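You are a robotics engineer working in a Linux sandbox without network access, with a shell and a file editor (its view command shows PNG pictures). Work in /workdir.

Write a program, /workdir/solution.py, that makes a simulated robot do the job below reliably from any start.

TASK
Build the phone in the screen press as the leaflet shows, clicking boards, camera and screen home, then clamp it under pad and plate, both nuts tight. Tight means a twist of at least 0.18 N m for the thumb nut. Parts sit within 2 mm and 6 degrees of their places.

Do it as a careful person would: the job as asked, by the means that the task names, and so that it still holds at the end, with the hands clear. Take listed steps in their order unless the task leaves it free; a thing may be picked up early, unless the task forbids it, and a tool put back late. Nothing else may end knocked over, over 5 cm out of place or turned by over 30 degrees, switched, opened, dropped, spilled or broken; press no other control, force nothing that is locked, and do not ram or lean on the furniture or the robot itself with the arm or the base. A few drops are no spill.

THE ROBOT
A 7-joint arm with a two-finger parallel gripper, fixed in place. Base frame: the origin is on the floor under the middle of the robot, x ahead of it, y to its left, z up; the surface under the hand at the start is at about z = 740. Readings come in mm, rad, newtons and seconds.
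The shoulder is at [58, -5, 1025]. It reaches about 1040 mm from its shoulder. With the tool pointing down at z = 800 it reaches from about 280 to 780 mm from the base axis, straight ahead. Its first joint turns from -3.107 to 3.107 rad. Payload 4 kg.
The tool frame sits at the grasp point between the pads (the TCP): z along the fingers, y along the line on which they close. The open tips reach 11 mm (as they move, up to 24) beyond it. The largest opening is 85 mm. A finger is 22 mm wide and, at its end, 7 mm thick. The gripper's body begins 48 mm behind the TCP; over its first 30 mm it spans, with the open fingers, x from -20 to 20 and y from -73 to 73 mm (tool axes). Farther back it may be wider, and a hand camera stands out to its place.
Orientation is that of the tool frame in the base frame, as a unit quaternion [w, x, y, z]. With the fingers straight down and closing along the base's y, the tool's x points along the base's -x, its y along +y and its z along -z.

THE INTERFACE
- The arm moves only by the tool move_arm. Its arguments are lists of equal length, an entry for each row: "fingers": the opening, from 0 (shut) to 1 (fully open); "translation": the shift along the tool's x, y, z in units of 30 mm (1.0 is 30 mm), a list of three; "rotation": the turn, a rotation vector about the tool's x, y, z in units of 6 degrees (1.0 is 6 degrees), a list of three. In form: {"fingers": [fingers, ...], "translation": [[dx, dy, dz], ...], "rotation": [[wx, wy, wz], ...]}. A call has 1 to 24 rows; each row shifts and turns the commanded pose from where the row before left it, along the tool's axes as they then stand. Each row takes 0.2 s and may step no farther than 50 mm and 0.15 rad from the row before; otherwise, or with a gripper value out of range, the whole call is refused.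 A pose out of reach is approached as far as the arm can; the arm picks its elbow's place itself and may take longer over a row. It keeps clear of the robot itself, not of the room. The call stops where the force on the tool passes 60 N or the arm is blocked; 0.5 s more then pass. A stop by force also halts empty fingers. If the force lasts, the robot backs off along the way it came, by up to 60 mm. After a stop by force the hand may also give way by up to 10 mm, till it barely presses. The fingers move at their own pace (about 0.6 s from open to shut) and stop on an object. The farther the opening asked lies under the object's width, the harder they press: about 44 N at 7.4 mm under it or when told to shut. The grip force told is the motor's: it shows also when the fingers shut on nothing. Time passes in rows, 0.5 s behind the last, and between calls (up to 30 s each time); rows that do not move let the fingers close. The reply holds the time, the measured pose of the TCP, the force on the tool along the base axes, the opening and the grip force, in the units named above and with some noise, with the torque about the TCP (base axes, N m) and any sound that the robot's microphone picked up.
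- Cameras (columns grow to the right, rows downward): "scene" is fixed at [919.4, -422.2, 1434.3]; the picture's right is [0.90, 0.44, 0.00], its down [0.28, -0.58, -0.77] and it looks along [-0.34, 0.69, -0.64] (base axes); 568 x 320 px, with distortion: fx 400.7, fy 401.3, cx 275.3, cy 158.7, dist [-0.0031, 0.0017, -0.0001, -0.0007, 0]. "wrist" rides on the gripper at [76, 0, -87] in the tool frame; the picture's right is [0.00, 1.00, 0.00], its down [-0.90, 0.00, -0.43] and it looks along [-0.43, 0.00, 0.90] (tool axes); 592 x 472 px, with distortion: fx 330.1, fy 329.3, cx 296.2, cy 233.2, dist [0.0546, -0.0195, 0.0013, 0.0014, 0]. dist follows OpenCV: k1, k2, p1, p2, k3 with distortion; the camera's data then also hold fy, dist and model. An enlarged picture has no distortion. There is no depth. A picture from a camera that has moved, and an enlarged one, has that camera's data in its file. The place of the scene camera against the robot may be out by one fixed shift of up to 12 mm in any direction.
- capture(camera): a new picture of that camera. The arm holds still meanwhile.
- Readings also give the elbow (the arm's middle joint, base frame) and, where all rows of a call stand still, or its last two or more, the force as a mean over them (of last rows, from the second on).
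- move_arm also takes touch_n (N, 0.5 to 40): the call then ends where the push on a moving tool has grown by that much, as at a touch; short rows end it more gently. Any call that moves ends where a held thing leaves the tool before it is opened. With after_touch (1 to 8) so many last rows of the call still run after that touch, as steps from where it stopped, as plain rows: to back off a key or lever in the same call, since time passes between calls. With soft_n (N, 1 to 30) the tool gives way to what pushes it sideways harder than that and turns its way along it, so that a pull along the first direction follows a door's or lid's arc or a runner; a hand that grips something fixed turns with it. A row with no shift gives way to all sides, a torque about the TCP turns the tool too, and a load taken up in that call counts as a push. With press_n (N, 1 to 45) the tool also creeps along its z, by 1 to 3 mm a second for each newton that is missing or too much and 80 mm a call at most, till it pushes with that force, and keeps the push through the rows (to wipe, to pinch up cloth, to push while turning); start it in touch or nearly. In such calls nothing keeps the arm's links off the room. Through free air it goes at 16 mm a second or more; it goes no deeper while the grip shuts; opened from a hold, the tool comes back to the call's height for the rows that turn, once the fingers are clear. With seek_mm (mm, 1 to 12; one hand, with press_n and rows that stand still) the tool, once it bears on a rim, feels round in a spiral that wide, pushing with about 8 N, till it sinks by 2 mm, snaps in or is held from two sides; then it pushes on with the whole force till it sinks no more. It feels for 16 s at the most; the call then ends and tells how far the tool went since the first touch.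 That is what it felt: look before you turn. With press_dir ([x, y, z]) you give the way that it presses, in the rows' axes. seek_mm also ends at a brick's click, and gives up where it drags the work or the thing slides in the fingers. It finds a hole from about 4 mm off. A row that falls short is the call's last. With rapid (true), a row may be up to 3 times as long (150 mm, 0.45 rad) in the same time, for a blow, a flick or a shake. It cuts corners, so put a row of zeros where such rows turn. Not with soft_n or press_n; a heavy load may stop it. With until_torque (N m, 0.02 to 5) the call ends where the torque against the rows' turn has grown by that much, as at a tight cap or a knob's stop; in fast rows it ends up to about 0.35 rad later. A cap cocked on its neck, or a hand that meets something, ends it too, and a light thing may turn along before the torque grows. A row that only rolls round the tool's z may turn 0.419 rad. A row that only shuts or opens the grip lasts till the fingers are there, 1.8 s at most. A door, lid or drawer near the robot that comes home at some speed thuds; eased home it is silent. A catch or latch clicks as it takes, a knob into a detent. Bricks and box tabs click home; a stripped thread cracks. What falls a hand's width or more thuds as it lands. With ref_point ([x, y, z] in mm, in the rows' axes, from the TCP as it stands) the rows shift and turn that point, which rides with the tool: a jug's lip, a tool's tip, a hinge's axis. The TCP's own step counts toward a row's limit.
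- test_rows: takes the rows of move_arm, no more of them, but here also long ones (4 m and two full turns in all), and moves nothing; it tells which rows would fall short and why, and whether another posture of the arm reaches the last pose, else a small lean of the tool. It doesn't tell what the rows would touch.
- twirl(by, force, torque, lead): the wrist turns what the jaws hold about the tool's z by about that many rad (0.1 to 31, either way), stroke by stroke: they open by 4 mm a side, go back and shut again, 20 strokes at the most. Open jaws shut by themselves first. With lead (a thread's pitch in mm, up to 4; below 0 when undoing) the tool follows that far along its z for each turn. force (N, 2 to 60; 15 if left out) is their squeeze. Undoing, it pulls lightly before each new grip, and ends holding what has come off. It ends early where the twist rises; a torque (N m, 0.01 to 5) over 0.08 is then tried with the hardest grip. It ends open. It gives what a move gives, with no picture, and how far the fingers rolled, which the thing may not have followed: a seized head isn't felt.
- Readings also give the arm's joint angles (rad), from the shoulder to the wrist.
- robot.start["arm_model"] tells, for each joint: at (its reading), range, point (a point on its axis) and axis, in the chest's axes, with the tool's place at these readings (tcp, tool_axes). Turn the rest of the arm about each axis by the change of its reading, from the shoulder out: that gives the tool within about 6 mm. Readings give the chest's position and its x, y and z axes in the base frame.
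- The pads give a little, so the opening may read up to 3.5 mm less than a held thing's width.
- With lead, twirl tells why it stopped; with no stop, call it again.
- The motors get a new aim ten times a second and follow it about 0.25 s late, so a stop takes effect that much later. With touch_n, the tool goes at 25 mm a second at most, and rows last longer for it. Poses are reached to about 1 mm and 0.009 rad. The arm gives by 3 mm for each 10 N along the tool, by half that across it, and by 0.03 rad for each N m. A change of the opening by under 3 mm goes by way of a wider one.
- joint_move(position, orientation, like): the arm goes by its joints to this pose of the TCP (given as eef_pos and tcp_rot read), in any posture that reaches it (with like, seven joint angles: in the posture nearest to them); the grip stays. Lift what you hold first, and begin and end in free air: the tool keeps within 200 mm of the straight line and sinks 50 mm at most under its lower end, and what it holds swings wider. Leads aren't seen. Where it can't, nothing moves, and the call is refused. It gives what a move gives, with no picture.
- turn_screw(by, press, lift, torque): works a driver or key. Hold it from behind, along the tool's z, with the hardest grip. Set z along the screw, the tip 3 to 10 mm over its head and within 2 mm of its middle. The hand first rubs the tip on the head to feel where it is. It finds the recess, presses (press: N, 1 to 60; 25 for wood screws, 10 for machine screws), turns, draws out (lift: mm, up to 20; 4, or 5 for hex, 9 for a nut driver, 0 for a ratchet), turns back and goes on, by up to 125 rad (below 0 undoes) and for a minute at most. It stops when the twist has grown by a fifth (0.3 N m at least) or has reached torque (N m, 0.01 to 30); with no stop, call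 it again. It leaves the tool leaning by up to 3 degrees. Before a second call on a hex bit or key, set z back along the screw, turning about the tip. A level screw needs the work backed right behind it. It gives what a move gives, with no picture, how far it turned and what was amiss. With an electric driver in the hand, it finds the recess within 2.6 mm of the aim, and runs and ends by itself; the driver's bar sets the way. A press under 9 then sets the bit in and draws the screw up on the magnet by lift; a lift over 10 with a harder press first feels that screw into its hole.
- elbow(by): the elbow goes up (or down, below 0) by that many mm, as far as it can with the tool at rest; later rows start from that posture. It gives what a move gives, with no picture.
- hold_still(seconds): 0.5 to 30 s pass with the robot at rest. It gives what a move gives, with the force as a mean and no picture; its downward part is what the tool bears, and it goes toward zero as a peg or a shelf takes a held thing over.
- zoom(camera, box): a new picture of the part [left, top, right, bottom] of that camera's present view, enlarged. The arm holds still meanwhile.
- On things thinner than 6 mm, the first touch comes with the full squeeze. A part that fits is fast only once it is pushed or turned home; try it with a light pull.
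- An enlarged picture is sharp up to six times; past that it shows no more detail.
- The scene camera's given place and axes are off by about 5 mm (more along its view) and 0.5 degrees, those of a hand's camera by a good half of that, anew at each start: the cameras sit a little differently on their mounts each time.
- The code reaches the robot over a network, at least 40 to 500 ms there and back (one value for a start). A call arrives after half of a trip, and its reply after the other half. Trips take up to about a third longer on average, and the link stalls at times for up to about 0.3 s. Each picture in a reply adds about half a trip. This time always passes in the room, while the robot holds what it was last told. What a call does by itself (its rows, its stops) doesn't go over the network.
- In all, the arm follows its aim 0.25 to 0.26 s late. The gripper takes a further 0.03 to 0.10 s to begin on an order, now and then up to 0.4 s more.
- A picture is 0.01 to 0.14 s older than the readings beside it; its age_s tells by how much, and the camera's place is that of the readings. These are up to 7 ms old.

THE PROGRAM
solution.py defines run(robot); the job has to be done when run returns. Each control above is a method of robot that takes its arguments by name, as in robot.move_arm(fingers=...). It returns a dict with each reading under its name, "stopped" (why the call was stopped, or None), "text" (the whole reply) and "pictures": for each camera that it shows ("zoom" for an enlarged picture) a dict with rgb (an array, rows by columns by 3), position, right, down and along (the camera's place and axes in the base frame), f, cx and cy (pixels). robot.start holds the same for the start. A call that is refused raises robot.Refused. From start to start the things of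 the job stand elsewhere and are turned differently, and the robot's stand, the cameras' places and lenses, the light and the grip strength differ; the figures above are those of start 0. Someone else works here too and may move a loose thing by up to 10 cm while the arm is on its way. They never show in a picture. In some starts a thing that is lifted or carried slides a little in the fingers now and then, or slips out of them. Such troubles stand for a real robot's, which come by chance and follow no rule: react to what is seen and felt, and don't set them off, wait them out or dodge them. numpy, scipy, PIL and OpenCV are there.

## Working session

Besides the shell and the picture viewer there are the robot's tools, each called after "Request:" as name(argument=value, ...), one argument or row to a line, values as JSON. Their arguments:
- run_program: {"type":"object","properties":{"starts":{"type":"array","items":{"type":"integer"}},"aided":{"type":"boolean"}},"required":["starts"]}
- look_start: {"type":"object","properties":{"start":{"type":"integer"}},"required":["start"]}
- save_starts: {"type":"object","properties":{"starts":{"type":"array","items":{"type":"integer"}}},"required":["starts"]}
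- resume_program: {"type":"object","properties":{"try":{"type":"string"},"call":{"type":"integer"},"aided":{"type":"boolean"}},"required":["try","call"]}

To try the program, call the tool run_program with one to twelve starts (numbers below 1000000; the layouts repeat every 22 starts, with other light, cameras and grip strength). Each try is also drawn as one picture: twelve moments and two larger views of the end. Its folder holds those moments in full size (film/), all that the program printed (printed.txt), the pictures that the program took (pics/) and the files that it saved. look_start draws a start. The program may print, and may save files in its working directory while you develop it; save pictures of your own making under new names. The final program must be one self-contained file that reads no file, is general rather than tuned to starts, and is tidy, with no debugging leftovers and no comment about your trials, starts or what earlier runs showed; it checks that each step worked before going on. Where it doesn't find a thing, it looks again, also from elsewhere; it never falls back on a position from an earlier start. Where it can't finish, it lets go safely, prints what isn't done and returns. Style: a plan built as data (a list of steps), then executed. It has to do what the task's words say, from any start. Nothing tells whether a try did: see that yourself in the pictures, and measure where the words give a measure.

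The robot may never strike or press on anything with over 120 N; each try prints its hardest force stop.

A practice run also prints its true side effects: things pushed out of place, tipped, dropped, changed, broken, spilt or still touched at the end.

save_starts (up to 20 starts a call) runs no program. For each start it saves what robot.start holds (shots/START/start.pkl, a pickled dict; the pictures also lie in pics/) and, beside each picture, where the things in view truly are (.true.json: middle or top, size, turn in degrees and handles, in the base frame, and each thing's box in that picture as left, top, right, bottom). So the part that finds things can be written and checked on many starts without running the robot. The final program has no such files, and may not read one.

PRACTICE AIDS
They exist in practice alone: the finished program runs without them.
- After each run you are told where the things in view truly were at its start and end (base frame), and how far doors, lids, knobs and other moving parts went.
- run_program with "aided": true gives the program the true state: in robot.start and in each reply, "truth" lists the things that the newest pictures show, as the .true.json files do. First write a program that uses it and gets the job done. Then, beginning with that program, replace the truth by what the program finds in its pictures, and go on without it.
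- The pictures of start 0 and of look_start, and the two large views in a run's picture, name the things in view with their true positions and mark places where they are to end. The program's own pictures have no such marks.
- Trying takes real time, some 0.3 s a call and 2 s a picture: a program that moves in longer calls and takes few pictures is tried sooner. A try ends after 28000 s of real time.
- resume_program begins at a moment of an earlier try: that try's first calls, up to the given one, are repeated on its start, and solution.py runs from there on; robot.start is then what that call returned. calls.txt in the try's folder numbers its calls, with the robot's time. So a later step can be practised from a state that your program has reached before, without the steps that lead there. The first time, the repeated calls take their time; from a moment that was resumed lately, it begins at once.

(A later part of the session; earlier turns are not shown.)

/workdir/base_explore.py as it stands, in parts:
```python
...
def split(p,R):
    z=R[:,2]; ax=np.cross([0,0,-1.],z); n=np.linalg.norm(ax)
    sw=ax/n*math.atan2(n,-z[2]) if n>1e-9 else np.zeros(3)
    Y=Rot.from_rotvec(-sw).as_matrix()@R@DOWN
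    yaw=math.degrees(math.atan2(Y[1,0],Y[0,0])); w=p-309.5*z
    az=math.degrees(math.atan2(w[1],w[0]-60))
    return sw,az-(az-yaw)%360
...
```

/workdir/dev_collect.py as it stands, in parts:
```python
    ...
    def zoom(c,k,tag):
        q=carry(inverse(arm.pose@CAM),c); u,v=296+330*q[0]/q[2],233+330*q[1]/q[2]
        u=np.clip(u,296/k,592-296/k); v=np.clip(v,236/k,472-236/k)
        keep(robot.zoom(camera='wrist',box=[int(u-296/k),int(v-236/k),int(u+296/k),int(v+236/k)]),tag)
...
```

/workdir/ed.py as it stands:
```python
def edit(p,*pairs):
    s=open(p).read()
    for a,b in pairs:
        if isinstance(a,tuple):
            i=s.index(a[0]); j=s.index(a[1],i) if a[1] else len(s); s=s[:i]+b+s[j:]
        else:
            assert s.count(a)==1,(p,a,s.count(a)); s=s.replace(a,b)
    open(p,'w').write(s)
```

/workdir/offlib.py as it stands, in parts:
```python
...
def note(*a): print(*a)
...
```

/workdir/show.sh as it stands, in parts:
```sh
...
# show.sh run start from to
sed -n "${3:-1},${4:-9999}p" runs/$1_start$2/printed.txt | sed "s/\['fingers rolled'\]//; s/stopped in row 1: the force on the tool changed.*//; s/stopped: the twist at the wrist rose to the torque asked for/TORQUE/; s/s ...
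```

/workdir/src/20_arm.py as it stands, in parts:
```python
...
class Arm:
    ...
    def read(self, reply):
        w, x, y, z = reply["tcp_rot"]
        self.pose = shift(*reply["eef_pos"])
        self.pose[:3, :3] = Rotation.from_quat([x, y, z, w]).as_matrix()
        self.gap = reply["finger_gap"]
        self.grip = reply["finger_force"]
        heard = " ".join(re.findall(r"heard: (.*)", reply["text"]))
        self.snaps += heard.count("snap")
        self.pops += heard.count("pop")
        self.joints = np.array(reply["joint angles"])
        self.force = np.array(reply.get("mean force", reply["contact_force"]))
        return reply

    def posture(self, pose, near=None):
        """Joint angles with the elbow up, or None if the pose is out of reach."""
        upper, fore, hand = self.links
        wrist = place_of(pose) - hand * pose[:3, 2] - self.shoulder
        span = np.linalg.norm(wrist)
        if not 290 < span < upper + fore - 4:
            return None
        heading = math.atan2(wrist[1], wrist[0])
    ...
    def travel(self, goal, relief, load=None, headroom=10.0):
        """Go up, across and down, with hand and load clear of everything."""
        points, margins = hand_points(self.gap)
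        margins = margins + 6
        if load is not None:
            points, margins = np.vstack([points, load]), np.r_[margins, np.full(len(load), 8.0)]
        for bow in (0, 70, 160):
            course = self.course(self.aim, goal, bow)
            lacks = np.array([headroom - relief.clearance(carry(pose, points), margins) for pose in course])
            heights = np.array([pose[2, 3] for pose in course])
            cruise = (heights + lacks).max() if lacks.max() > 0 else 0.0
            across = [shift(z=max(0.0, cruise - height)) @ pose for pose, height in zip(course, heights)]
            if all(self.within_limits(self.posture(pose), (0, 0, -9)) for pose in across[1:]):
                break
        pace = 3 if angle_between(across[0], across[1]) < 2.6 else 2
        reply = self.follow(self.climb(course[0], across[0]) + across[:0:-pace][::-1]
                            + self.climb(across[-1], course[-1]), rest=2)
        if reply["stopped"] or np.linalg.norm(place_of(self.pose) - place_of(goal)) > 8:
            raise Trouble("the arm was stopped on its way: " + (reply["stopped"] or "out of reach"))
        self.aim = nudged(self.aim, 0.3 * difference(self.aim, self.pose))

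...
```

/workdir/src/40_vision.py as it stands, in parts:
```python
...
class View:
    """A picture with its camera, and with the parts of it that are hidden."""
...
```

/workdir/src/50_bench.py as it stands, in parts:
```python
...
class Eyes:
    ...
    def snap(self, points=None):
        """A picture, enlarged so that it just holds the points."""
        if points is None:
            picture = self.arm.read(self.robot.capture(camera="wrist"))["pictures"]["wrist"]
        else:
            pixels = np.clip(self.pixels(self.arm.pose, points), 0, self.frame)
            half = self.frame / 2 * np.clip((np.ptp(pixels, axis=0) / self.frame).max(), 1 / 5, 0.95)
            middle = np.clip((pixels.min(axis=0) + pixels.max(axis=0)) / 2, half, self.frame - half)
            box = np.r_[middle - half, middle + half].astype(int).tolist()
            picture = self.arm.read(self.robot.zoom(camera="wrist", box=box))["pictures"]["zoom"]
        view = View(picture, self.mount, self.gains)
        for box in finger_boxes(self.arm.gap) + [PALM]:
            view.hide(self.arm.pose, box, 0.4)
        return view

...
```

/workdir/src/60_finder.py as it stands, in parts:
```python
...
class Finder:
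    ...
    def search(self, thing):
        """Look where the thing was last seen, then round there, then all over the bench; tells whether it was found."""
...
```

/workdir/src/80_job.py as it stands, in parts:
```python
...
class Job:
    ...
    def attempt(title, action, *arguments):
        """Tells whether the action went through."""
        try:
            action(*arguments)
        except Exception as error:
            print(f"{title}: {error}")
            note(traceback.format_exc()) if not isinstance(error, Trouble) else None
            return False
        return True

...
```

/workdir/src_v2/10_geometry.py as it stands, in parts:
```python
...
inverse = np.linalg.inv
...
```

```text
    ! 51 out of reach, approached as far as the arm can: row 1 (row 1: joint 6 at its end (1 is at the shoulder); short by 16.0 mm and 0.0 rad)
Not done: get bearings, seat (housing), seat (main board), seat (card reader), seat (camera), seat (charging board), seat (motor), seat (speaker), seat (battery), seat (screen), seat (pad), seat (plate), run down (nut 1), run down (nut 2), tighten
t=58 calls=51 pics=20

start 30: the program ran to its end; ended at 52 s after 51 calls; force stops 0; side effects: none; picture: runs/021_start30/film.png
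truly, at the start (base frame, mm): phone housing middle [248.0, 370.0, 743.0], turned -44.0 degrees; card reader middle [615.0, 113.0, 756.0], turned -45.0 degrees; loudspeaker middle [601.0, 205.0, 756.0], turned -45.0 degrees; vibration motor middle [636.0, 170.0, 756.0], turned -45.0 degrees; phone battery middle [273.0, 545.0, 749.0], turned -66.0 degrees; foam pad middle [697.0, 280.0, 750.0], turned 83.0 degrees; pressure plate middle [449.0, 286.0, 757.0], turned -45.0 degrees; main board middle [364.0, 420.0, 753.0], turned -59.0 degrees; charging board middle [544.0, 184.0, 756.0], turned -45.0 degrees; selfie camera middle [580.0, 148.0, 756.0], turned -45.0 degrees; new screen middle [370.0, 496.0, 753.0], turned -45.0 degrees; thumb nut middle [814.0, 306.0, 748.0], turned -99.0 degrees; thumb nut middle [481.0, 137.0, 748.0], turned -174.0 degrees; blue job board middle [513.0, 350.0, 746.0], turned -45.0 degrees; screen press middle [541.0, 378.0, 773.0], turned -45.0 degrees; screen leaflet middle [704.0, 605.0, 873.0], turned -40.0 degrees
truly, at the end (base frame, mm): phone housing middle [248.0, 370.0, 743.0], turned -44.0 degrees; card reader middle [615.0, 113.0, 756.0], turned -45.0 degrees; loudspeaker middle [601.0, 205.0, 756.0], turned -45.0 degrees; vibration motor middle [636.0, 170.0, 756.0], turned -45.0 degrees; phone battery middle [273.0, 545.0, 749.0], turned -66.0 degrees; foam pad middle [697.0, 280.0, 750.0], turned 83.0 degrees; pressure plate middle [449.0, 286.0, 757.0], turned -45.0 degrees; main board middle [364.0, 420.0, 753.0], turned -59.0 degrees; charging board middle [544.0, 184.0, 756.0], turned -45.0 degrees; selfie camera middle [580.0, 148.0, 756.0], turned -45.0 degrees; new screen middle [370.0, 496.0, 753.0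], turned -45.0 degrees; thumb nut middle [814.0, 306.0, 748.0], turned -99.0 degrees; thumb nut middle [481.0, 137.0, 748.0], turned -174.0 degrees
, z = reply["tcp_rot"]
                 ~~~~~^^^^^^^^^^^
KeyError: 'tcp_rot'

== get bearings t=41 calls=40 pics=16
get bearings: 'tcp_rot'
Traceback (most recent call last):
  File "solution.py", line 2083, in attempt
    action(*arguments)
    ~~~~~~^^^^^^^^^^^^
  File "solution.py", line 1824, in get_bearings
    self.finder.get_bearings()
    ~~~~~~~~~~~~~~~~~~~~~~~~^^
  File "solution.py", line 1322, in get_bearings
    survey = self.survey()
  File "solution.py", line 1281, in survey
    views = [eyes.overview(*carry(guess @ inverse(PRESS_ON_BOARD), station)) for station in SURVEY]
             ~~~~~~~~~~~~~^^^^^^^^^^^^^^^^^^^^^^^^^^^^^^^^^^^^^^^^^^^^^^^^^^
  File "solution.py", line 1209, in overview
    return self.snap()
           ~~~~~~~~~^^
  File "solution.py", line 1183, in snap
    picture = self.arm.read(self.robot.capture(camera="wrist"))["pictures"]["wrist"]
              ~~~~~~~~~~~~~^^^^^^^^^^^^^^^^^^^^^^^^^^^^^^^^^^^^
  File "solution.py", line 224, in read
    w, x, y, z = reply["tcp_rot"]
                 ~~~~~^^^^^^^^^^^
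KeyError: 'tcp_rot'

== get bearings t=46 calls=45 pics=18
get bearings: 'tcp_rot'
Traceback (most recent call last):
  File "solution.py", line 2083, in attempt
    action(*arguments)
    ~~~~~~^^^^^^^^^^^^
  File "solution.py", line 1824, in get_bearings
    self.finder.get_bearings()
    ~~~~~~~~~~~~~~~~~~~~~~~~^^
  File "solution.py", line 1322, in get_bearings
    survey = self.survey()
  File "solution.py", line 1281, in survey
    views = [eyes.overview(*carry(guess @ inverse(PRESS_ON_BOARD), station)) for station in SURVEY]
             ~~~~~~~~~~~~~^^^^^^^^^^^^^^^^^^^^^^^^^^^^^^^^^^^^^^^^^^^^^^^^^^
  File "solution.py", line 1209, in overview
    return self.snap()
           ~~~~~~~~~^^
  File "solution.py", line 1183, in snap
    picture = self.arm.read(self.robot.capture(camera="wrist"))["pictures"]["wrist"]
              ~~~~~~~~~~~~~^^^^^^^^^^^^^^^^^^^^^^^^^^^^^^^^^^^^
  File "solution.py", line 224, in read
    w, x, y, z = reply["tcp_rot"]
                 ~~~~~^^^^^^^^^^^
KeyError: 'tcp_rot'

    ! 51 out of reach, approached as far as the arm can: row 1 (row 1: joint 6 at its end (1 is at the shoulder); short by 11.0 mm and 0.0 rad)
Not done: get bearings, seat (housing), seat (main board), seat (card reader), seat (camera), seat (charging board), seat (motor), seat (speaker), seat (battery), seat (screen), seat (pad), seat (plate), run down (nut 1), run down (nut 2), tighten
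t=52 calls=51 pics=20

start 31: the program ran to its end; ended at 39 s after 51 calls; force stops 0; side effects: none; picture: runs/021_start31/film.png
truly, at the start (base frame, mm): phone housing middle [502.0, 417.0, 749.0], turned -45.0 degrees; card reader middle [686.0, -28.0, 756.0], turned -45.0 degrees; loudspeaker middle [672.0, 64.0, 756.0], turned -45.0 degrees; vibration motor middle [707.0, 28.0, 756.0], turned -45.0 degrees; phone battery middle [342.0, 392.0, 749.0], turned 8.0 degrees; foam pad middle [806.0, 120.0, 750.0], turned -45.0 degrees; pressure plate middle [520.0, 145.0, 757.0], turned -45.0 degrees; main board middle [481.0, 401.0, 753.0], turned 57.0 degrees; charging board middle [615.0, 42.0, 756.0], turned -45.0 degrees; selfie camera middle [651.0, 7.0, 756.0], turned -45.0 degrees; new screen middle [440.0, 355.0, 753.0], turned -45.0 degrees; thumb nut middle [871.0, 49.0, 751.0], turned 56.0 degrees; thumb nut middle [822.0, -56.0, 748.0], turned 166.0 degrees; blue job board middle [583.0, 209.0, 746.0], turned -45.0 degrees; screen press middle [612.0, 237.0, 773.0], turned -45.0 degrees
truly, at the end (base frame, mm): phone housing middle [502.0, 417.0, 749.0], turned -45.0 degrees; card reader middle [686.0, -28.0, 756.0], turned -45.0 degrees; loudspeaker middle [672.0, 64.0, 756.0], turned -45.0 degrees; vibration motor middle [707.0, 28.0, 756.0], turned -45.0 degrees; phone battery middle [342.0, 392.0, 749.0], turned 8.0 degrees; foam pad middle [806.0, 120.0, 750.0], turned -45.0 degrees; pressure plate middle [520.0, 145.0, 757.0], turned -45.0 degrees; main board middle [481.0, 401.0, 753.0], turned 57.0 degrees; charging board middle [615.0, 42.0, 756.0], turned -45.0 degrees; selfie camera middle [651.0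, 7.0, 756.0], turned -45.0 degrees; new screen middle [440.0, 355.0, 753.0], turned -45.0 degrees; thumb nut middle [871.0, 49.0, 751.0], turned 56.0 degrees; thumb nut middle [822.0, -56.0, 748.0], turned 166.0 degrees
rist"))["pictures"]["wrist"]
              ~~~~~~~~~~~~~^^^^^^^^^^^^^^^^^^^^^^^^^^^^^^^^^^^^
  File "solution.py", line 224, in read
    w, x, y, z = reply["tcp_rot"]
                 ~~~~~^^^^^^^^^^^
KeyError: 'tcp_rot'

== get bearings t=31 calls=40 pics=16
get bearings: 'tcp_rot'
Traceback (most recent call last):
  File "solution.py", line 2083, in attempt
    action(*arguments)
    ~~~~~~^^^^^^^^^^^^
  File "solution.py", line 1824, in get_bearings
    self.finder.get_bearings()
    ~~~~~~~~~~~~~~~~~~~~~~~~^^
  File "solution.py", line 1322, in get_bearings
    survey = self.survey()
  File "solution.py", line 1281, in survey
    views = [eyes.overview(*carry(guess @ inverse(PRESS_ON_BOARD), station)) for station in SURVEY]
             ~~~~~~~~~~~~~^^^^^^^^^^^^^^^^^^^^^^^^^^^^^^^^^^^^^^^^^^^^^^^^^^
  File "solution.py", line 1209, in overview
    return self.snap()
           ~~~~~~~~~^^
  File "solution.py", line 1183, in snap
    picture = self.arm.read(self.robot.capture(camera="wrist"))["pictures"]["wrist"]
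              ~~~~~~~~~~~~~^^^^^^^^^^^^^^^^^^^^^^^^^^^^^^^^^^^^
  File "solution.py", line 224, in read
    w, x, y, z = reply["tcp_rot"]
                 ~~~~~^^^^^^^^^^^
KeyError: 'tcp_rot'

== get bearings t=35 calls=45 pics=18
get bearings: 'tcp_rot'
Traceback (most recent call last):
  File "solution.py", line 2083, in attempt
    action(*arguments)
    ~~~~~~^^^^^^^^^^^^
  File "solution.py", line 1824, in get_bearings
    self.finder.get_bearings()
    ~~~~~~~~~~~~~~~~~~~~~~~~^^
  File "solution.py", line 1322, in get_bearings
    survey = self.survey()
  File "solution.py", line 1281, in survey
    views = [eyes.overview(*carry(guess @ inverse(PRESS_ON_BOARD), station)) for station in SURVEY]
             ~~~~~~~~~~~~~^^^^^^^^^^^^^^^^^^^^^^^^^^^^^^^^^^^^^^^^^^^^^^^^^^
  File "solution.py", line 1209, in overview
    return self.snap()
           ~~~~~~~~~^^
  File "solution.py", line 1183, in snap
    picture = self.arm.read(self.robot.capture(camera="wrist"))["pictures"]["wrist"]
              ~~~~~~~~~~~~~^^^^^^^^^^^^^^^^^^^^^^^^^^^^^^^^^^^^
  File "solution.py", line 224, in read
    w, x, y, z = reply["tcp_rot"]
                 ~~~~~^^^^^^^^^^^
KeyError: 'tcp_rot'

Not done: get bearings, seat (housing), seat (main board), seat (card reader), seat (camera), seat (charging board), seat (motor), seat (speaker), seat (battery), seat (screen), seat (pad), seat (plate), run down (nut 1), run down (nut 2), tighten
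t=39 calls=51 pics=20
```

```bash
cd /workdir && python - <<'EOF'
from ed import edit
edit('src/50_bench.py',
('''picture = self.arm.read(self.robot.capture(camera="wrist"))["pictures"]["wrist"]''','''reply = self.robot.capture(camera="wrist")'''),
('''picture = self.arm.read(self.robot.zoom(camera="wrist", box=box))["pictures"]["zoom"]
        view = View(picture, self.mount, self.gains)
''','''reply = self.robot.zoom(camera="wrist", box=box)
        view = View(reply["pictures"]["wrist" if points is None else "zoom"], self.mount, self.gains)
        self.arm.pose = view.told @ inverse(self.camera)
        self.arm.listen(reply)
'''))
edit('src/20_arm.py',
('''        heard = " ".join(re.findall(r"heard: (.*)", reply["text"]))
        self.snaps += heard.count("snap")
        self.pops += heard.count("pop")
''',''),
('''reply["contact_force"]))
        return reply
''','''reply["contact_force"]))
        self.listen(reply)
        return reply

    def listen(self, reply):
        """Count the clips that are heard to take and to let go."""
        heard = " ".join(re.findall(r"heard: (.*)", reply["text"]))
        self.snaps += heard.count("snap")
        self.pops += heard.count("pop")
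'''))
edit('src/80_job.py',("note(traceback.format_exc()) if","note(traceback.format_exc()[-350:]) if"))
EOF
./build.sh && python t_fake.py
```

```text
2153 solution.py
undefined set()
unused {'tighten', '_', '__getattr__', 'run_down', '__str__', 'seat'}
unknown attrs {'RIMS', 'DRUMS'}
```

Request:
run_program(
  starts=[27,9],
  aided=true,
)

```text
start 27: the program ran to its end; ended at 1644 s after 1151 calls; force stops 0; side effects: none; picture: runs/022_start27/film.png
truly, at the start (base frame, mm): phone housing middle [254.0, 563.0, 746.0], turned 40.0 degrees; card reader middle [651.0, 149.0, 756.0], turned -45.0 degrees; loudspeaker middle [636.0, 240.0, 756.0], turned -45.0 degrees; vibration motor middle [672.0, 205.0, 756.0], turned -45.0 degrees; phone battery middle [425.0, 549.0, 758.0], turned -61.0 degrees; foam pad middle [813.0, 204.0, 749.0], turned -141.0 degrees; pressure plate middle [484.0, 322.0, 757.0], turned -45.0 degrees; main board middle [685.0, 309.0, 749.0], turned -53.0 degrees; charging board middle [580.0, 219.0, 756.0], turned -45.0 degrees; selfie camera middle [615.0, 184.0, 756.0], turned -45.0 degrees; new screen middle [404.0, 532.0, 753.0], turned -45.0 degrees; thumb nut middle [853.0, 345.0, 748.0], turned -103.0 degrees; thumb nut middle [717.0, 346.0, 754.0], turned 46.0 degrees; blue job board middle [548.0, 385.0, 746.0], turned -45.0 degrees; screen press middle [576.0, 414.0, 773.0], turned -45.0 degrees
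truly, at the end (base frame, mm): phone housing middle [575.0, 414.0, 769.0], turned -46.0 degrees; foam pad middle [574.0, 413.0, 780.0], turned 135.0 degrees; pressure plate middle [574.0, 413.0, 788.0], turned -46.0 degrees; new screen middle [575.0, 414.0, 773.0], turned -46.0 degrees; thumb nut middle [633.0, 355.0, 800.0], turned 72.0 degrees; thumb nut middle [518.0, 472.0, 800.0], turned -147.0 degrees; blue job board middle [548.0, 385.0, 746.0], turned -45.0 degrees; screen press middle [575.0, 413.0, 773.0], turned -46.0 degrees; screen leaflet middle [711.0, 635.0, 873.0], turned -43.0 degrees
.87
   closed 25.3 23.4 [ 0.38  0.   -0.09] [ 0.19 -0.07  0.04]
  look nut 2 q 0.67 err [-0.6  0.2  0.3] yaw 0 tilt 0/0
       level q 0.65 dz -0.41 tilt 0.22 err [-0.7  0.  -0.1] yaw 0 tilt 0/0
  pick nut 2 q 0.79 moved [-0.1   0.35  0.  ] skew 0.0 slant 0.0 cost 0.0
   closed 25.1 23.0 [-0.51 -0.    0.49] [ 0.1  -0.23  0.07]
   gauge q 0.75 [ 0.64 -0.11  0.42  0.07 -0.84 -0.05] err [-1.  -0.4 -0.4] yaw 0 tilt 1/0
   base press q 0.56 [-0.55 -0.09  0.02] lack 0
   down [ 0.41 -0.03 -1.11] slack 0.8 [0.3 0.6 1. ]
   twirl 15.71 fingers rolled: 15.708 | strokes: 6
   nut on stud q 0.65 [81.89 -0.01  3.74] 0.27 err [-0.3 -0.4  0.7] yaw 0 tilt 0/0
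   twirl 11.58 fingers rolled: 11.589 | strokes: 5
   nut on stud q 0.63 [81.92 -0.32  1.31] 0.65 err [-0.5 -0.5 -0.7] yaw 0 tilt 1/0
== tighten t=1139 calls=779 pics=162
  review press q 0.51 [-0.19 -0.14 -0.    0.   -0.    0.14]
   nut heights [1.81 1.76]
   twirl 10.11 fingers rolled: 10.105 | strokes: 5
   twirl 9.8 fingers rolled: 9.791 | strokes: 5
   nut heights [0.15 0.1 ]
   wring [ 0.04  0.07  0.05 -0.08  0.07  0.07  0.13  0.1 ] [26.6 26.6 26.6 26.6 26.  24.9 24.9 25.1 25.1] 4 0
   wring [-0.16  0.09  0.04  0.08  0.09  0.12  0.08  0.08] [26.5 25.5 25.1 25.1 25.1 25.1 25.1 25.1 25.1] 4 0
   wring [0.02 0.11 0.16 0.11 0.14 0.18 0.24 0.25] [26.8 26.1 25.2 24.9 24.9 24.9 24.9 24.9 25.3] 4 0
   wring [-0.06  0.08  0.25  0.18  0.3   0.11  0.03  0.18] [26.9 25.8 24.9 24.9 24.9 25.  25.  25.  25. ] 4 0
   wring [-0.06  0.19  0.26  0.18  0.16  0.42  0.4   0.45] [26.5 25.9 24.5 25.3 25.3 25.3 25.3 25.3 25.5] 4 0
  review press q 0.48 [-0.26  0.07  0.   -0.   -0.   -0.13]
   wring [-0.06  0.27  0.44  0.47  0.32  0.4   0.19  0.19] [26.4 25.5 25.3 25.3 25.3 25.3 25.3 25.3 25.3] 4 0
   wring [-0.07  0.23  0.3   0.29  0.44  0.33  0.28 -0.08] [26.2 25.4 25.4 25.4 25.4 25.7 26.3 27.  27. ] 4 0
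  review press q 0.56 [-0.36 -0.03  0.   -0.    0.   -0.13]
   wring [-0.09  0.5 ] [26.4 25.6 25.1] 4 0
   wring [-0.18  0.38  0.44  0.45  0.3   0.3   0.27  0.48] [26.4 25.6 25.3 25.3 25.3 25.3 25.3 25.3 25.7] 4 0
   wring [-0.22  0.42  0.39  0.4   0.44  0.36  0.15  0.03] [26.6 25.5 25.  25.  25.  25.9 26.4 26.7 26.7] 4 0
  review press q 0.54 [-0.34 -0.06  0.    0.    0.   -0.25]
   wring [ 0.19  0.22  0.   -0.2   0.3   0.39  0.22  0.1 ] [26.4 26.9 26.9 26.3 25.6 25.1 25.5 26.4 26.6] 4 0
  review press q 0.5 [-0.12 -0.19  0.   -0.   -0.   -0.14]
   nut heights [-0.25 -0.3 ]
The phone is built and clamped.
t=1644 calls=1151 pics=172

start 9: the program ran to its end; ended at 2444 s after 1549 calls; force stops 0; side effects: none; picture: runs/022_start9/film.png
truly, at the start (base frame, mm): phone housing middle [502.0, 417.0, 749.0], turned -45.0 degrees; card reader middle [686.0, -28.0, 756.0], turned -45.0 degrees; loudspeaker middle [672.0, 64.0, 756.0], turned -45.0 degrees; vibration motor middle [707.0, 28.0, 756.0], turned -45.0 degrees; phone battery middle [342.0, 392.0, 749.0], turned 8.0 degrees; foam pad middle [806.0, 120.0, 750.0], turned -45.0 degrees; pressure plate middle [520.0, 145.0, 757.0], turned -45.0 degrees; main board middle [481.0, 401.0, 753.0], turned 57.0 degrees; charging board middle [615.0, 42.0, 756.0], turned -45.0 degrees; selfie camera middle [651.0, 7.0, 756.0], turned -45.0 degrees; new screen middle [440.0, 355.0, 753.0], turned -45.0 degrees; thumb nut middle [871.0, 49.0, 751.0], turned 56.0 degrees; thumb nut middle [822.0, -56.0, 748.0], turned 166.0 degrees
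truly, at the end (base frame, mm): phone housing middle [611.0, 237.0, 769.0], turned -46.0 degrees; foam pad middle [610.0, 237.0, 780.0], turned -45.0 degrees; pressure plate middle [610.0, 237.0, 788.0], turned -45.0 degrees; new screen middle [611.0, 237.0, 773.0], turned -45.0 degrees; thumb nut middle [668.0, 178.0, 800.0], turned 32.0 degrees; thumb nut middle [553.0, 295.0, 800.0], turned 54.0 degrees; blue job board middle [583.0, 209.0, 746.0], turned -45.0 degrees; screen press middle [610.0, 237.0, 773.0], turned -46.0 degrees; screen leaflet middle [829.0, 396.0, 873.0], turned -40.0 degrees
 [0.44 0.17 0.  ] skew 0.0 slant 0.0 cost 0.0
   closed 26.8 24.0 [-0.16 -0.    0.42] [-0.01  0.14  0.1 ]
   gauge q 0.66 [ 0.1   0.25  0.02  0.26 -0.45 -0.15] err [-0.9 -0.2 -0.2] yaw 0 tilt 0/0
   base press q 0.4 [-0.36  0.32 -0.03] lack 0
   down [-0.49  0.23 -0.51] slack 0.8 [-1.  -0.4 -0.3]
   twirl 15.71 fingers rolled: 15.01 | strokes: 6
   twirl 0.7 fingers rolled: 0.698 | strokes: 1
   nut on stud q 0.63 [82.17  0.15  3.44] 0.2 err [-0.6 -0.1  0.6] yaw 0 tilt 0/0
   twirl 9.7 fingers rolled: 9.704 | strokes: 4
   nut on stud q 0.63 [81.92 -0.21  1.8 ] 0.39 err [-1.  -0.2 -0.1] yaw 0 tilt 0/0
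== tighten t=1784 calls=1108 pics=223
  review press q 0.53 [-0.01  0.03  0.   -0.    0.   -0.09]
   nut heights [1.65 1.9 ]
   twirl 9.09 fingers rolled: 9.093 | strokes: 4
   twirl 10.66 fingers rolled: 10.664 | strokes: 5
   nut heights [0.39 0.19]
   wring [ 0.02  0.04  0.    0.02 -0.04 -0.02  0.01 -0.01] [27.1 27.1 27.1 27.1 27.1 27.1 27.1 27.1 27.1] 4 0
   wring [-0.03  0.01 -0.07 -0.07 -0.03 -0.03 -0.01  0.02] [25.9 25.3 25.3 25.3 25.3 25.3 25.3 24.7 24.7] 4 0
   wring [ 0.01  0.02 -0.01  0.03 -0.01 -0.04 -0.01  0.05] [24.6 24.6 24.6 24.6 24.6 24.6 24.6 24.6 24.6] 4 0
   wring [-0.02  0.03  0.02  0.03  0.   -0.05  0.02 -0.05] [26.7 26.7 26.7 26.7 26.7 26.7 26.7 26.7 26.2] 4 0
   wring [ 0.   -0.06  0.01  0.05  0.07  0.06  0.03  0.08] [26.6 26.2 25.7 24.7 24.7 24.7 24.7 24.7 24.7] 4 0
   wring [0.09 0.05 0.14 0.11 0.13 0.06 0.01 0.  ] [26.7 26.7 26.7 26.7 26.7 26.7 26.7 26.7 26. ] 4 0
   wring [-0.08  0.12  0.1   0.12  0.09  0.16  0.13  0.12] [26.9 25.9 24.7 24.7 24.7 24.7 24.7 24.7 25.2] 4 0
   wring [ 0.02 -0.05  0.12  0.16  0.17  0.19  0.12  0.2 ] [27.  27.  26.  25.1 25.5 25.5 25.5 25.5 25.5] 4 0
   wring [-0.07  0.21  0.17  0.18  0.3   0.26  0.37  0.13] [26.8 26.  24.9 25.2 25.2 25.2 25.2 25.2 26.3] 4 0
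  review press q 0.59 [-0.43  0.05  0.    0.    0.   -0.06]
   wring [-0.13  0.28  0.23  0.36  0.13  0.19  0.02  0.02] [26.5 25.7 25.1 25.1 25.1 26.3 26.7 26.7 26.5] 4 0
  review press q 0.5 [-0.37 -0.3  -0.    0.   -0.   -0.32]
   wring [ 0.3   0.3   0.28  0.21  0.15  0.07 -0.07  0.29] [25.6 25.1 25.1 26.3 26.7 26.7 26.4 25.6 25.2] 4 0
  review press q 0.55 [-0.33  0.22  0.   -0.   -0.    0.04]
   wring [ 0.1   0.01 -0.08  0.13  0.29  0.15  0.15  0.1 ] [26.9 26.9 26.5 25.6 25.1 25.1 26.6 27.  27. ] 4 0
  review press q 0.55 [-0.08 -0.04  0.    0.   -0.   -0.05]
   nut heights [-0.3  -0.25]
The phone is built and clamped.
t=2444 calls=1549 pics=233
```

```bash
cd /workdir && cat > sum.sh <<'EOF'
#!/bin/bash
# sum.sh run : troubles and odd values only
for d in runs/$1_start*; do echo "## $d $(tail -2 $d/printed.txt | tr '\n' ' ' | cut -c1-150)"
python - $d/printed.txt <<'PY'
import sys,re
step='';prev=None
for l in open(sys.argv[1]):
    l=l.rstrip(); n=[float(x) for x in re.findall(r'-?\d+\.?\d*',re.sub(r'nut [12]','nut',l))]
    show=False
    if l.startswith('=='): step=l[3:].split(' t=')[0]; continue
    if re.match(r'(seat|run down|tighten|get bear|letting|looking|withdraw|Traceback|\w*Error)',l): show=True
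    elif l.startswith('    !') and not re.search('snap|left the tool',l): show=True
    elif l.startswith('  look'):
        show=n[0]<0.42 or ('err' in l and max(map(abs,n[1:4]))>2.6)
    elif l.startswith(('  comb','  drag','   ring','   rub')): show=not l.startswith(('   rub','   ring')) or l[:7]!=prev
    elif l.startswith('   gauge'): show=n[0]<0.4 or max(abs(n[1]),abs(n[2]))>1.6
    elif l.startswith('   check'): show=n[0]<0.35 or max(abs(n[1]),abs(n[2]))>0.9
    elif l.startswith('  pick'): show=n[0]<0.35
    elif l.startswith('  review'): show=n[0]<0.4 or max(abs(n[1]),abs(n[2]))>1.5
    if show: print(f" {step[-14:]:>14s}|",l.strip().replace('stopped in row','row').replace('; the commanded pose is now the measured one','').replace('the arm was stopped on its way: ','')[:125])
    prev=l[:7]
PY
done
EOF
chmod +x sum.sh; ./sum.sh 022; grep -h -E "gauge|align|check pad|check plate" runs/022_start27/printed.txt | cut -c1-70
```

```text
## runs/022_start27 The phone is built and clamped. t=1644 calls=1151 pics=172 
  seat (camera)| ring [0.09 0.09 3.48] [-0.6 -0.7  4. ]
 seat (battery)| seat (battery): the battery is not in the fingers
 seat (battery)| pick battery q 0.03 moved [ 0.15 -0.04  0.  ] skew 0.0 slant 2.75 cost 1.5
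 seat (battery)| seat (battery): the battery is no longer where it was seen
 seat (battery)| look battery q 0.13 err [  3.7 -62.2  -0.8] yaw 180 tilt 0/0
 seat (battery)| look battery q 0.14 err [  4.  -62.3  -0. ] yaw 180 tilt 1/0
 seat (battery)| comb battery [(0.84, array([419., 637., 745.])), (0.19, array([438., 654., 743.])), (0.19, array([391., 612., 746.])), (0.1, 
   seat (plate)| seat (plate): row 7: the held thing left the tool
## runs/022_start9 The phone is built and clamped. t=2444 calls=1549 pics=233 
 seat (housing)| seat (housing): the main board is not in the fingers
 t (main board)| seat (main board): row 23: the held thing left the tool
 t (main board)| look main board q 0.22 err [ -7.1  10.1 -11.5] yaw -51 tilt 4/41
 t (main board)| look main board q 0.22 err [  8.5  -0.6 -13.4] yaw -26 tilt 1/41
 t (main board)| comb main board [(0.21, array([553., 255., 763.])), (0.21, array([659., 164., 768.])), (0.19, array([648., 171., 748.])), (0.
 t (main board)| look main board q 0.26 err [-109.6   91.7  -13.3] yaw 64 tilt 4/41
 t (main board)| look main board q 0.23 err [ -6.3   0.5 -11.5] yaw 10 tilt 28/41
 t (main board)| look main board q 0.19 err [-16.5   8.  -27.8] yaw -147 tilt 2/41
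 t (main board)| look main board q 0.25 err [ -9.7   5.9 -11.3] yaw -26 tilt 5/41
 t (main board)| comb main board [(0.22, array([661., 163., 768.])), (0.21, array([656., 161., 750.])), (0.21, array([646., 161., 762.])), (0.
 t (main board)| look main board q 0.36 err [-2.6  0.  -3.3] yaw 1 tilt 39/41
 t (main board)| pick main board q 0.19 moved [1.6  0.08 0.  ] skew 0.0 slant 38.96 cost 0.9
 t (main board)| seat (main board): the main board is no longer where it was seen
 t (main board)| seat (main board): the main board is not in the fingers
 seat (battery)| seat (battery): the battery is not in the fingers
  seat (screen)| seat (screen): row 14: the held thing left the tool
  seat (screen)| pick screen q 0.29 moved [-0.19 -0.95  0.  ] skew 0.0 slant 0.0 cost 0.0
  seat (screen)| seat (screen): the screen is not in the fingers
  seat (screen)| look screen q 0.38 err [-4.8 -3.2  1.9] yaw 6 tilt 3/3
  seat (screen)| pick screen q 0.2 moved [-0.03 -1.21 -0.  ] skew 0.0 slant 0.0 cost 0.0
  seat (screen)| seat (screen): the screen is not in the fingers
  seat (screen)| look screen q 0.41 err [-3.3 -3.5  1.3] yaw 4 tilt 4/3
  seat (screen)| seat (screen): the screen is not in the fingers
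   gauge q 0.85 [ 0.82 -0.27  0.1   0.07 -0.16 -0.01] err [-1.1  0.5 -
   gauge q 0.63 [ 0.77 -0.01  0.59 -0.39 -0.89 -0.36] err [-0.4 -0.8 -
   gauge q 0.85 [ 0.32 -0.1   0.44 -0.01  0.42  0.31] err [-0.8 -0.5 -
   gauge q 0.82 [ 0.29 -0.1   0.21  0.08 -0.03 -0.68] err [-0.5 -0.4 -
   gauge q 0.79 [ 0.14 -0.1   0.51  0.18 -0.77  0.12] err [-0.7 -0.  -
   gauge q 0.85 [ 0.49 -0.11  0.23  0.07  0.15 -0.3 ] err [-1.4 -1.  -
   gauge q 0.64 [ 0.54 -0.09  0.07 -0.07 -0.06  0.08] err [-0.2 -0.5 -
   gauge q 0.89 [ 0.95 -0.21  0.15 -0.36  0.13  0.1 ] err [-0.4 -0.4  
   gauge q 0.69 [ 0.72  0.01  0.24 -1.24  0.12  0.15] err [-1.1  0.4 -
   gauge q 0.78 [ 0.07 -0.13  0.21 -0.3  -0.7   0.29] err [ 0.5 -1.  -
   align [0.26 0.29 0.36] [ 1.8 -0.4  0.4]
   check pad q 0.73 [-0.23 -0.44]
   gauge q 0.77 [ 1.01 -0.23  0.48  0.43 -0.29 -0.07] err [-0.2 -0.6 -
   align [ 0.14 -0.19  0.52] [ 0.7  0.2 -1.4]
   check plate q 0.71 [-0.4  -0.68]
   gauge q 0.73 [ 1.46 -0.06  0.18 -0.19 -1.04  0.08] err [-0.5 -0.5  
   gauge q 0.75 [ 0.64 -0.11  0.42  0.07 -0.84 -0.05] err [-1.  -0.4 -
```

```bash
cd /workdir && grep -h -B3 "not in the fingers" runs/022_start*/printed.txt | grep -v "level q" | cut -c1-120; grep -h -E "gauge" runs/022_start9/printed.txt | cut -c1-60
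```

```text
  pick battery q 0.85 moved [ 0.03  0.22 -0.  ] skew 0.0 slant 0.0 cost 0.0
   closed 48.1 0.0 [0.1 0.  0.3] [0.02 0.12 0.15]
seat (battery): the battery is not in the fingers
--
  aside main board to [146.  24.   6.] yaw 90.0 tilt 0.0
  pick main board q 0.68 moved [ 0.02 -0.17  0.  ] skew 0.0 slant 9.16 cost 0.0
   closed 27.5 0.0 [ 0.    0.   -0.04] [0.03 0.25 0.34]
seat (housing): the main board is not in the fingers
--
  aside main board to [142.  20.   6.] yaw 180.0 tilt 0.0
  pick main board q 0.61 moved [-0.41 -0.83 -0.  ] skew 0.0 slant 40.68 cost 0.0
   closed 32.6 0.0 [-0.64 -0.    0.17] [-0.06 -0.4   0.42]
seat (main board): the main board is not in the fingers
--
   base housing q 0.66 [-0.04  0.12  0.08] lack 1.25
    ! 609 stopped in row 1: the held thing left the tool; the commanded pose is now the measured one
    ! 610 stopped in row 1: the held thing left the tool; the commanded pose is now the measured one
seat (battery): the battery is not in the fingers
--
  pick screen q 0.29 moved [-0.19 -0.95  0.  ] skew 0.0 slant 0.0 cost 0.0
   closed 54.0 1.7 [0.48 0.   1.68] [0.81 0.65 1.76]
seat (screen): the screen is not in the fingers
--
  pick screen q 0.2 moved [-0.03 -1.21 -0.  ] skew 0.0 slant 0.0 cost 0.0
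   closed 53.8 1.9 [0.33 0.   1.99] [0.37 0.34 2.15]
seat (screen): the screen is not in the fingers
--
  aside screen to [-190.   84.    6.] yaw -0.0 tilt 0.0
  pick screen q 0.39 moved [-0.19 -0.92  0.  ] skew 0.0 slant 4.22 cost 0.9
   closed 53.4 0.7 [-0.04  0.    0.44] [0.18 0.49 1.43]
seat (screen): the screen is not in the fingers
   gauge q 0.87 [ 0.69  0.22  0.2   0.02 -0.04 -0.16] err [-
   gauge q 0.76 [ 0.21  0.23  0.02  0.15 -1.02  0.04] err [-
   gauge q 0.9 [-0.01  0.4   0.17  0.06  0.53  0.13] err [-1
   gauge q 0.86 [ 0.45  0.39  0.15  0.09  0.13 -1.18] err [-
   gauge q 0.75 [-0.01  0.36  0.3  -0.02 -0.89 -0.13] err [-
   gauge q 0.91 [0.39 0.39 0.11 0.05 0.2  0.5 ] err [-0.9 -0
   gauge q 0.7 [ 0.25  0.34 -0.04  0.25  0.02 -0.02] err [-1
   gauge q 0.56 [ 0.88  0.44  0.18  0.34 -0.11 -0.18] err [-
   gauge q 0.63 [ 0.63  0.38 -0.04 -0.07 -0.23  0.01] err [-
   gauge q 0.94 [ 0.7   0.28  0.26  0.12 -0.27  0.17] err [-
   gauge q 0.93 [ 1.    0.23  0.1   0.45 -0.25 -0.08] err [-
   gauge q 0.77 [ 0.87  0.25 -0.16  0.2  -0.29 -0.02] err [-
   gauge q 0.66 [ 0.1   0.25  0.02  0.26 -0.45 -0.15] err [-
```

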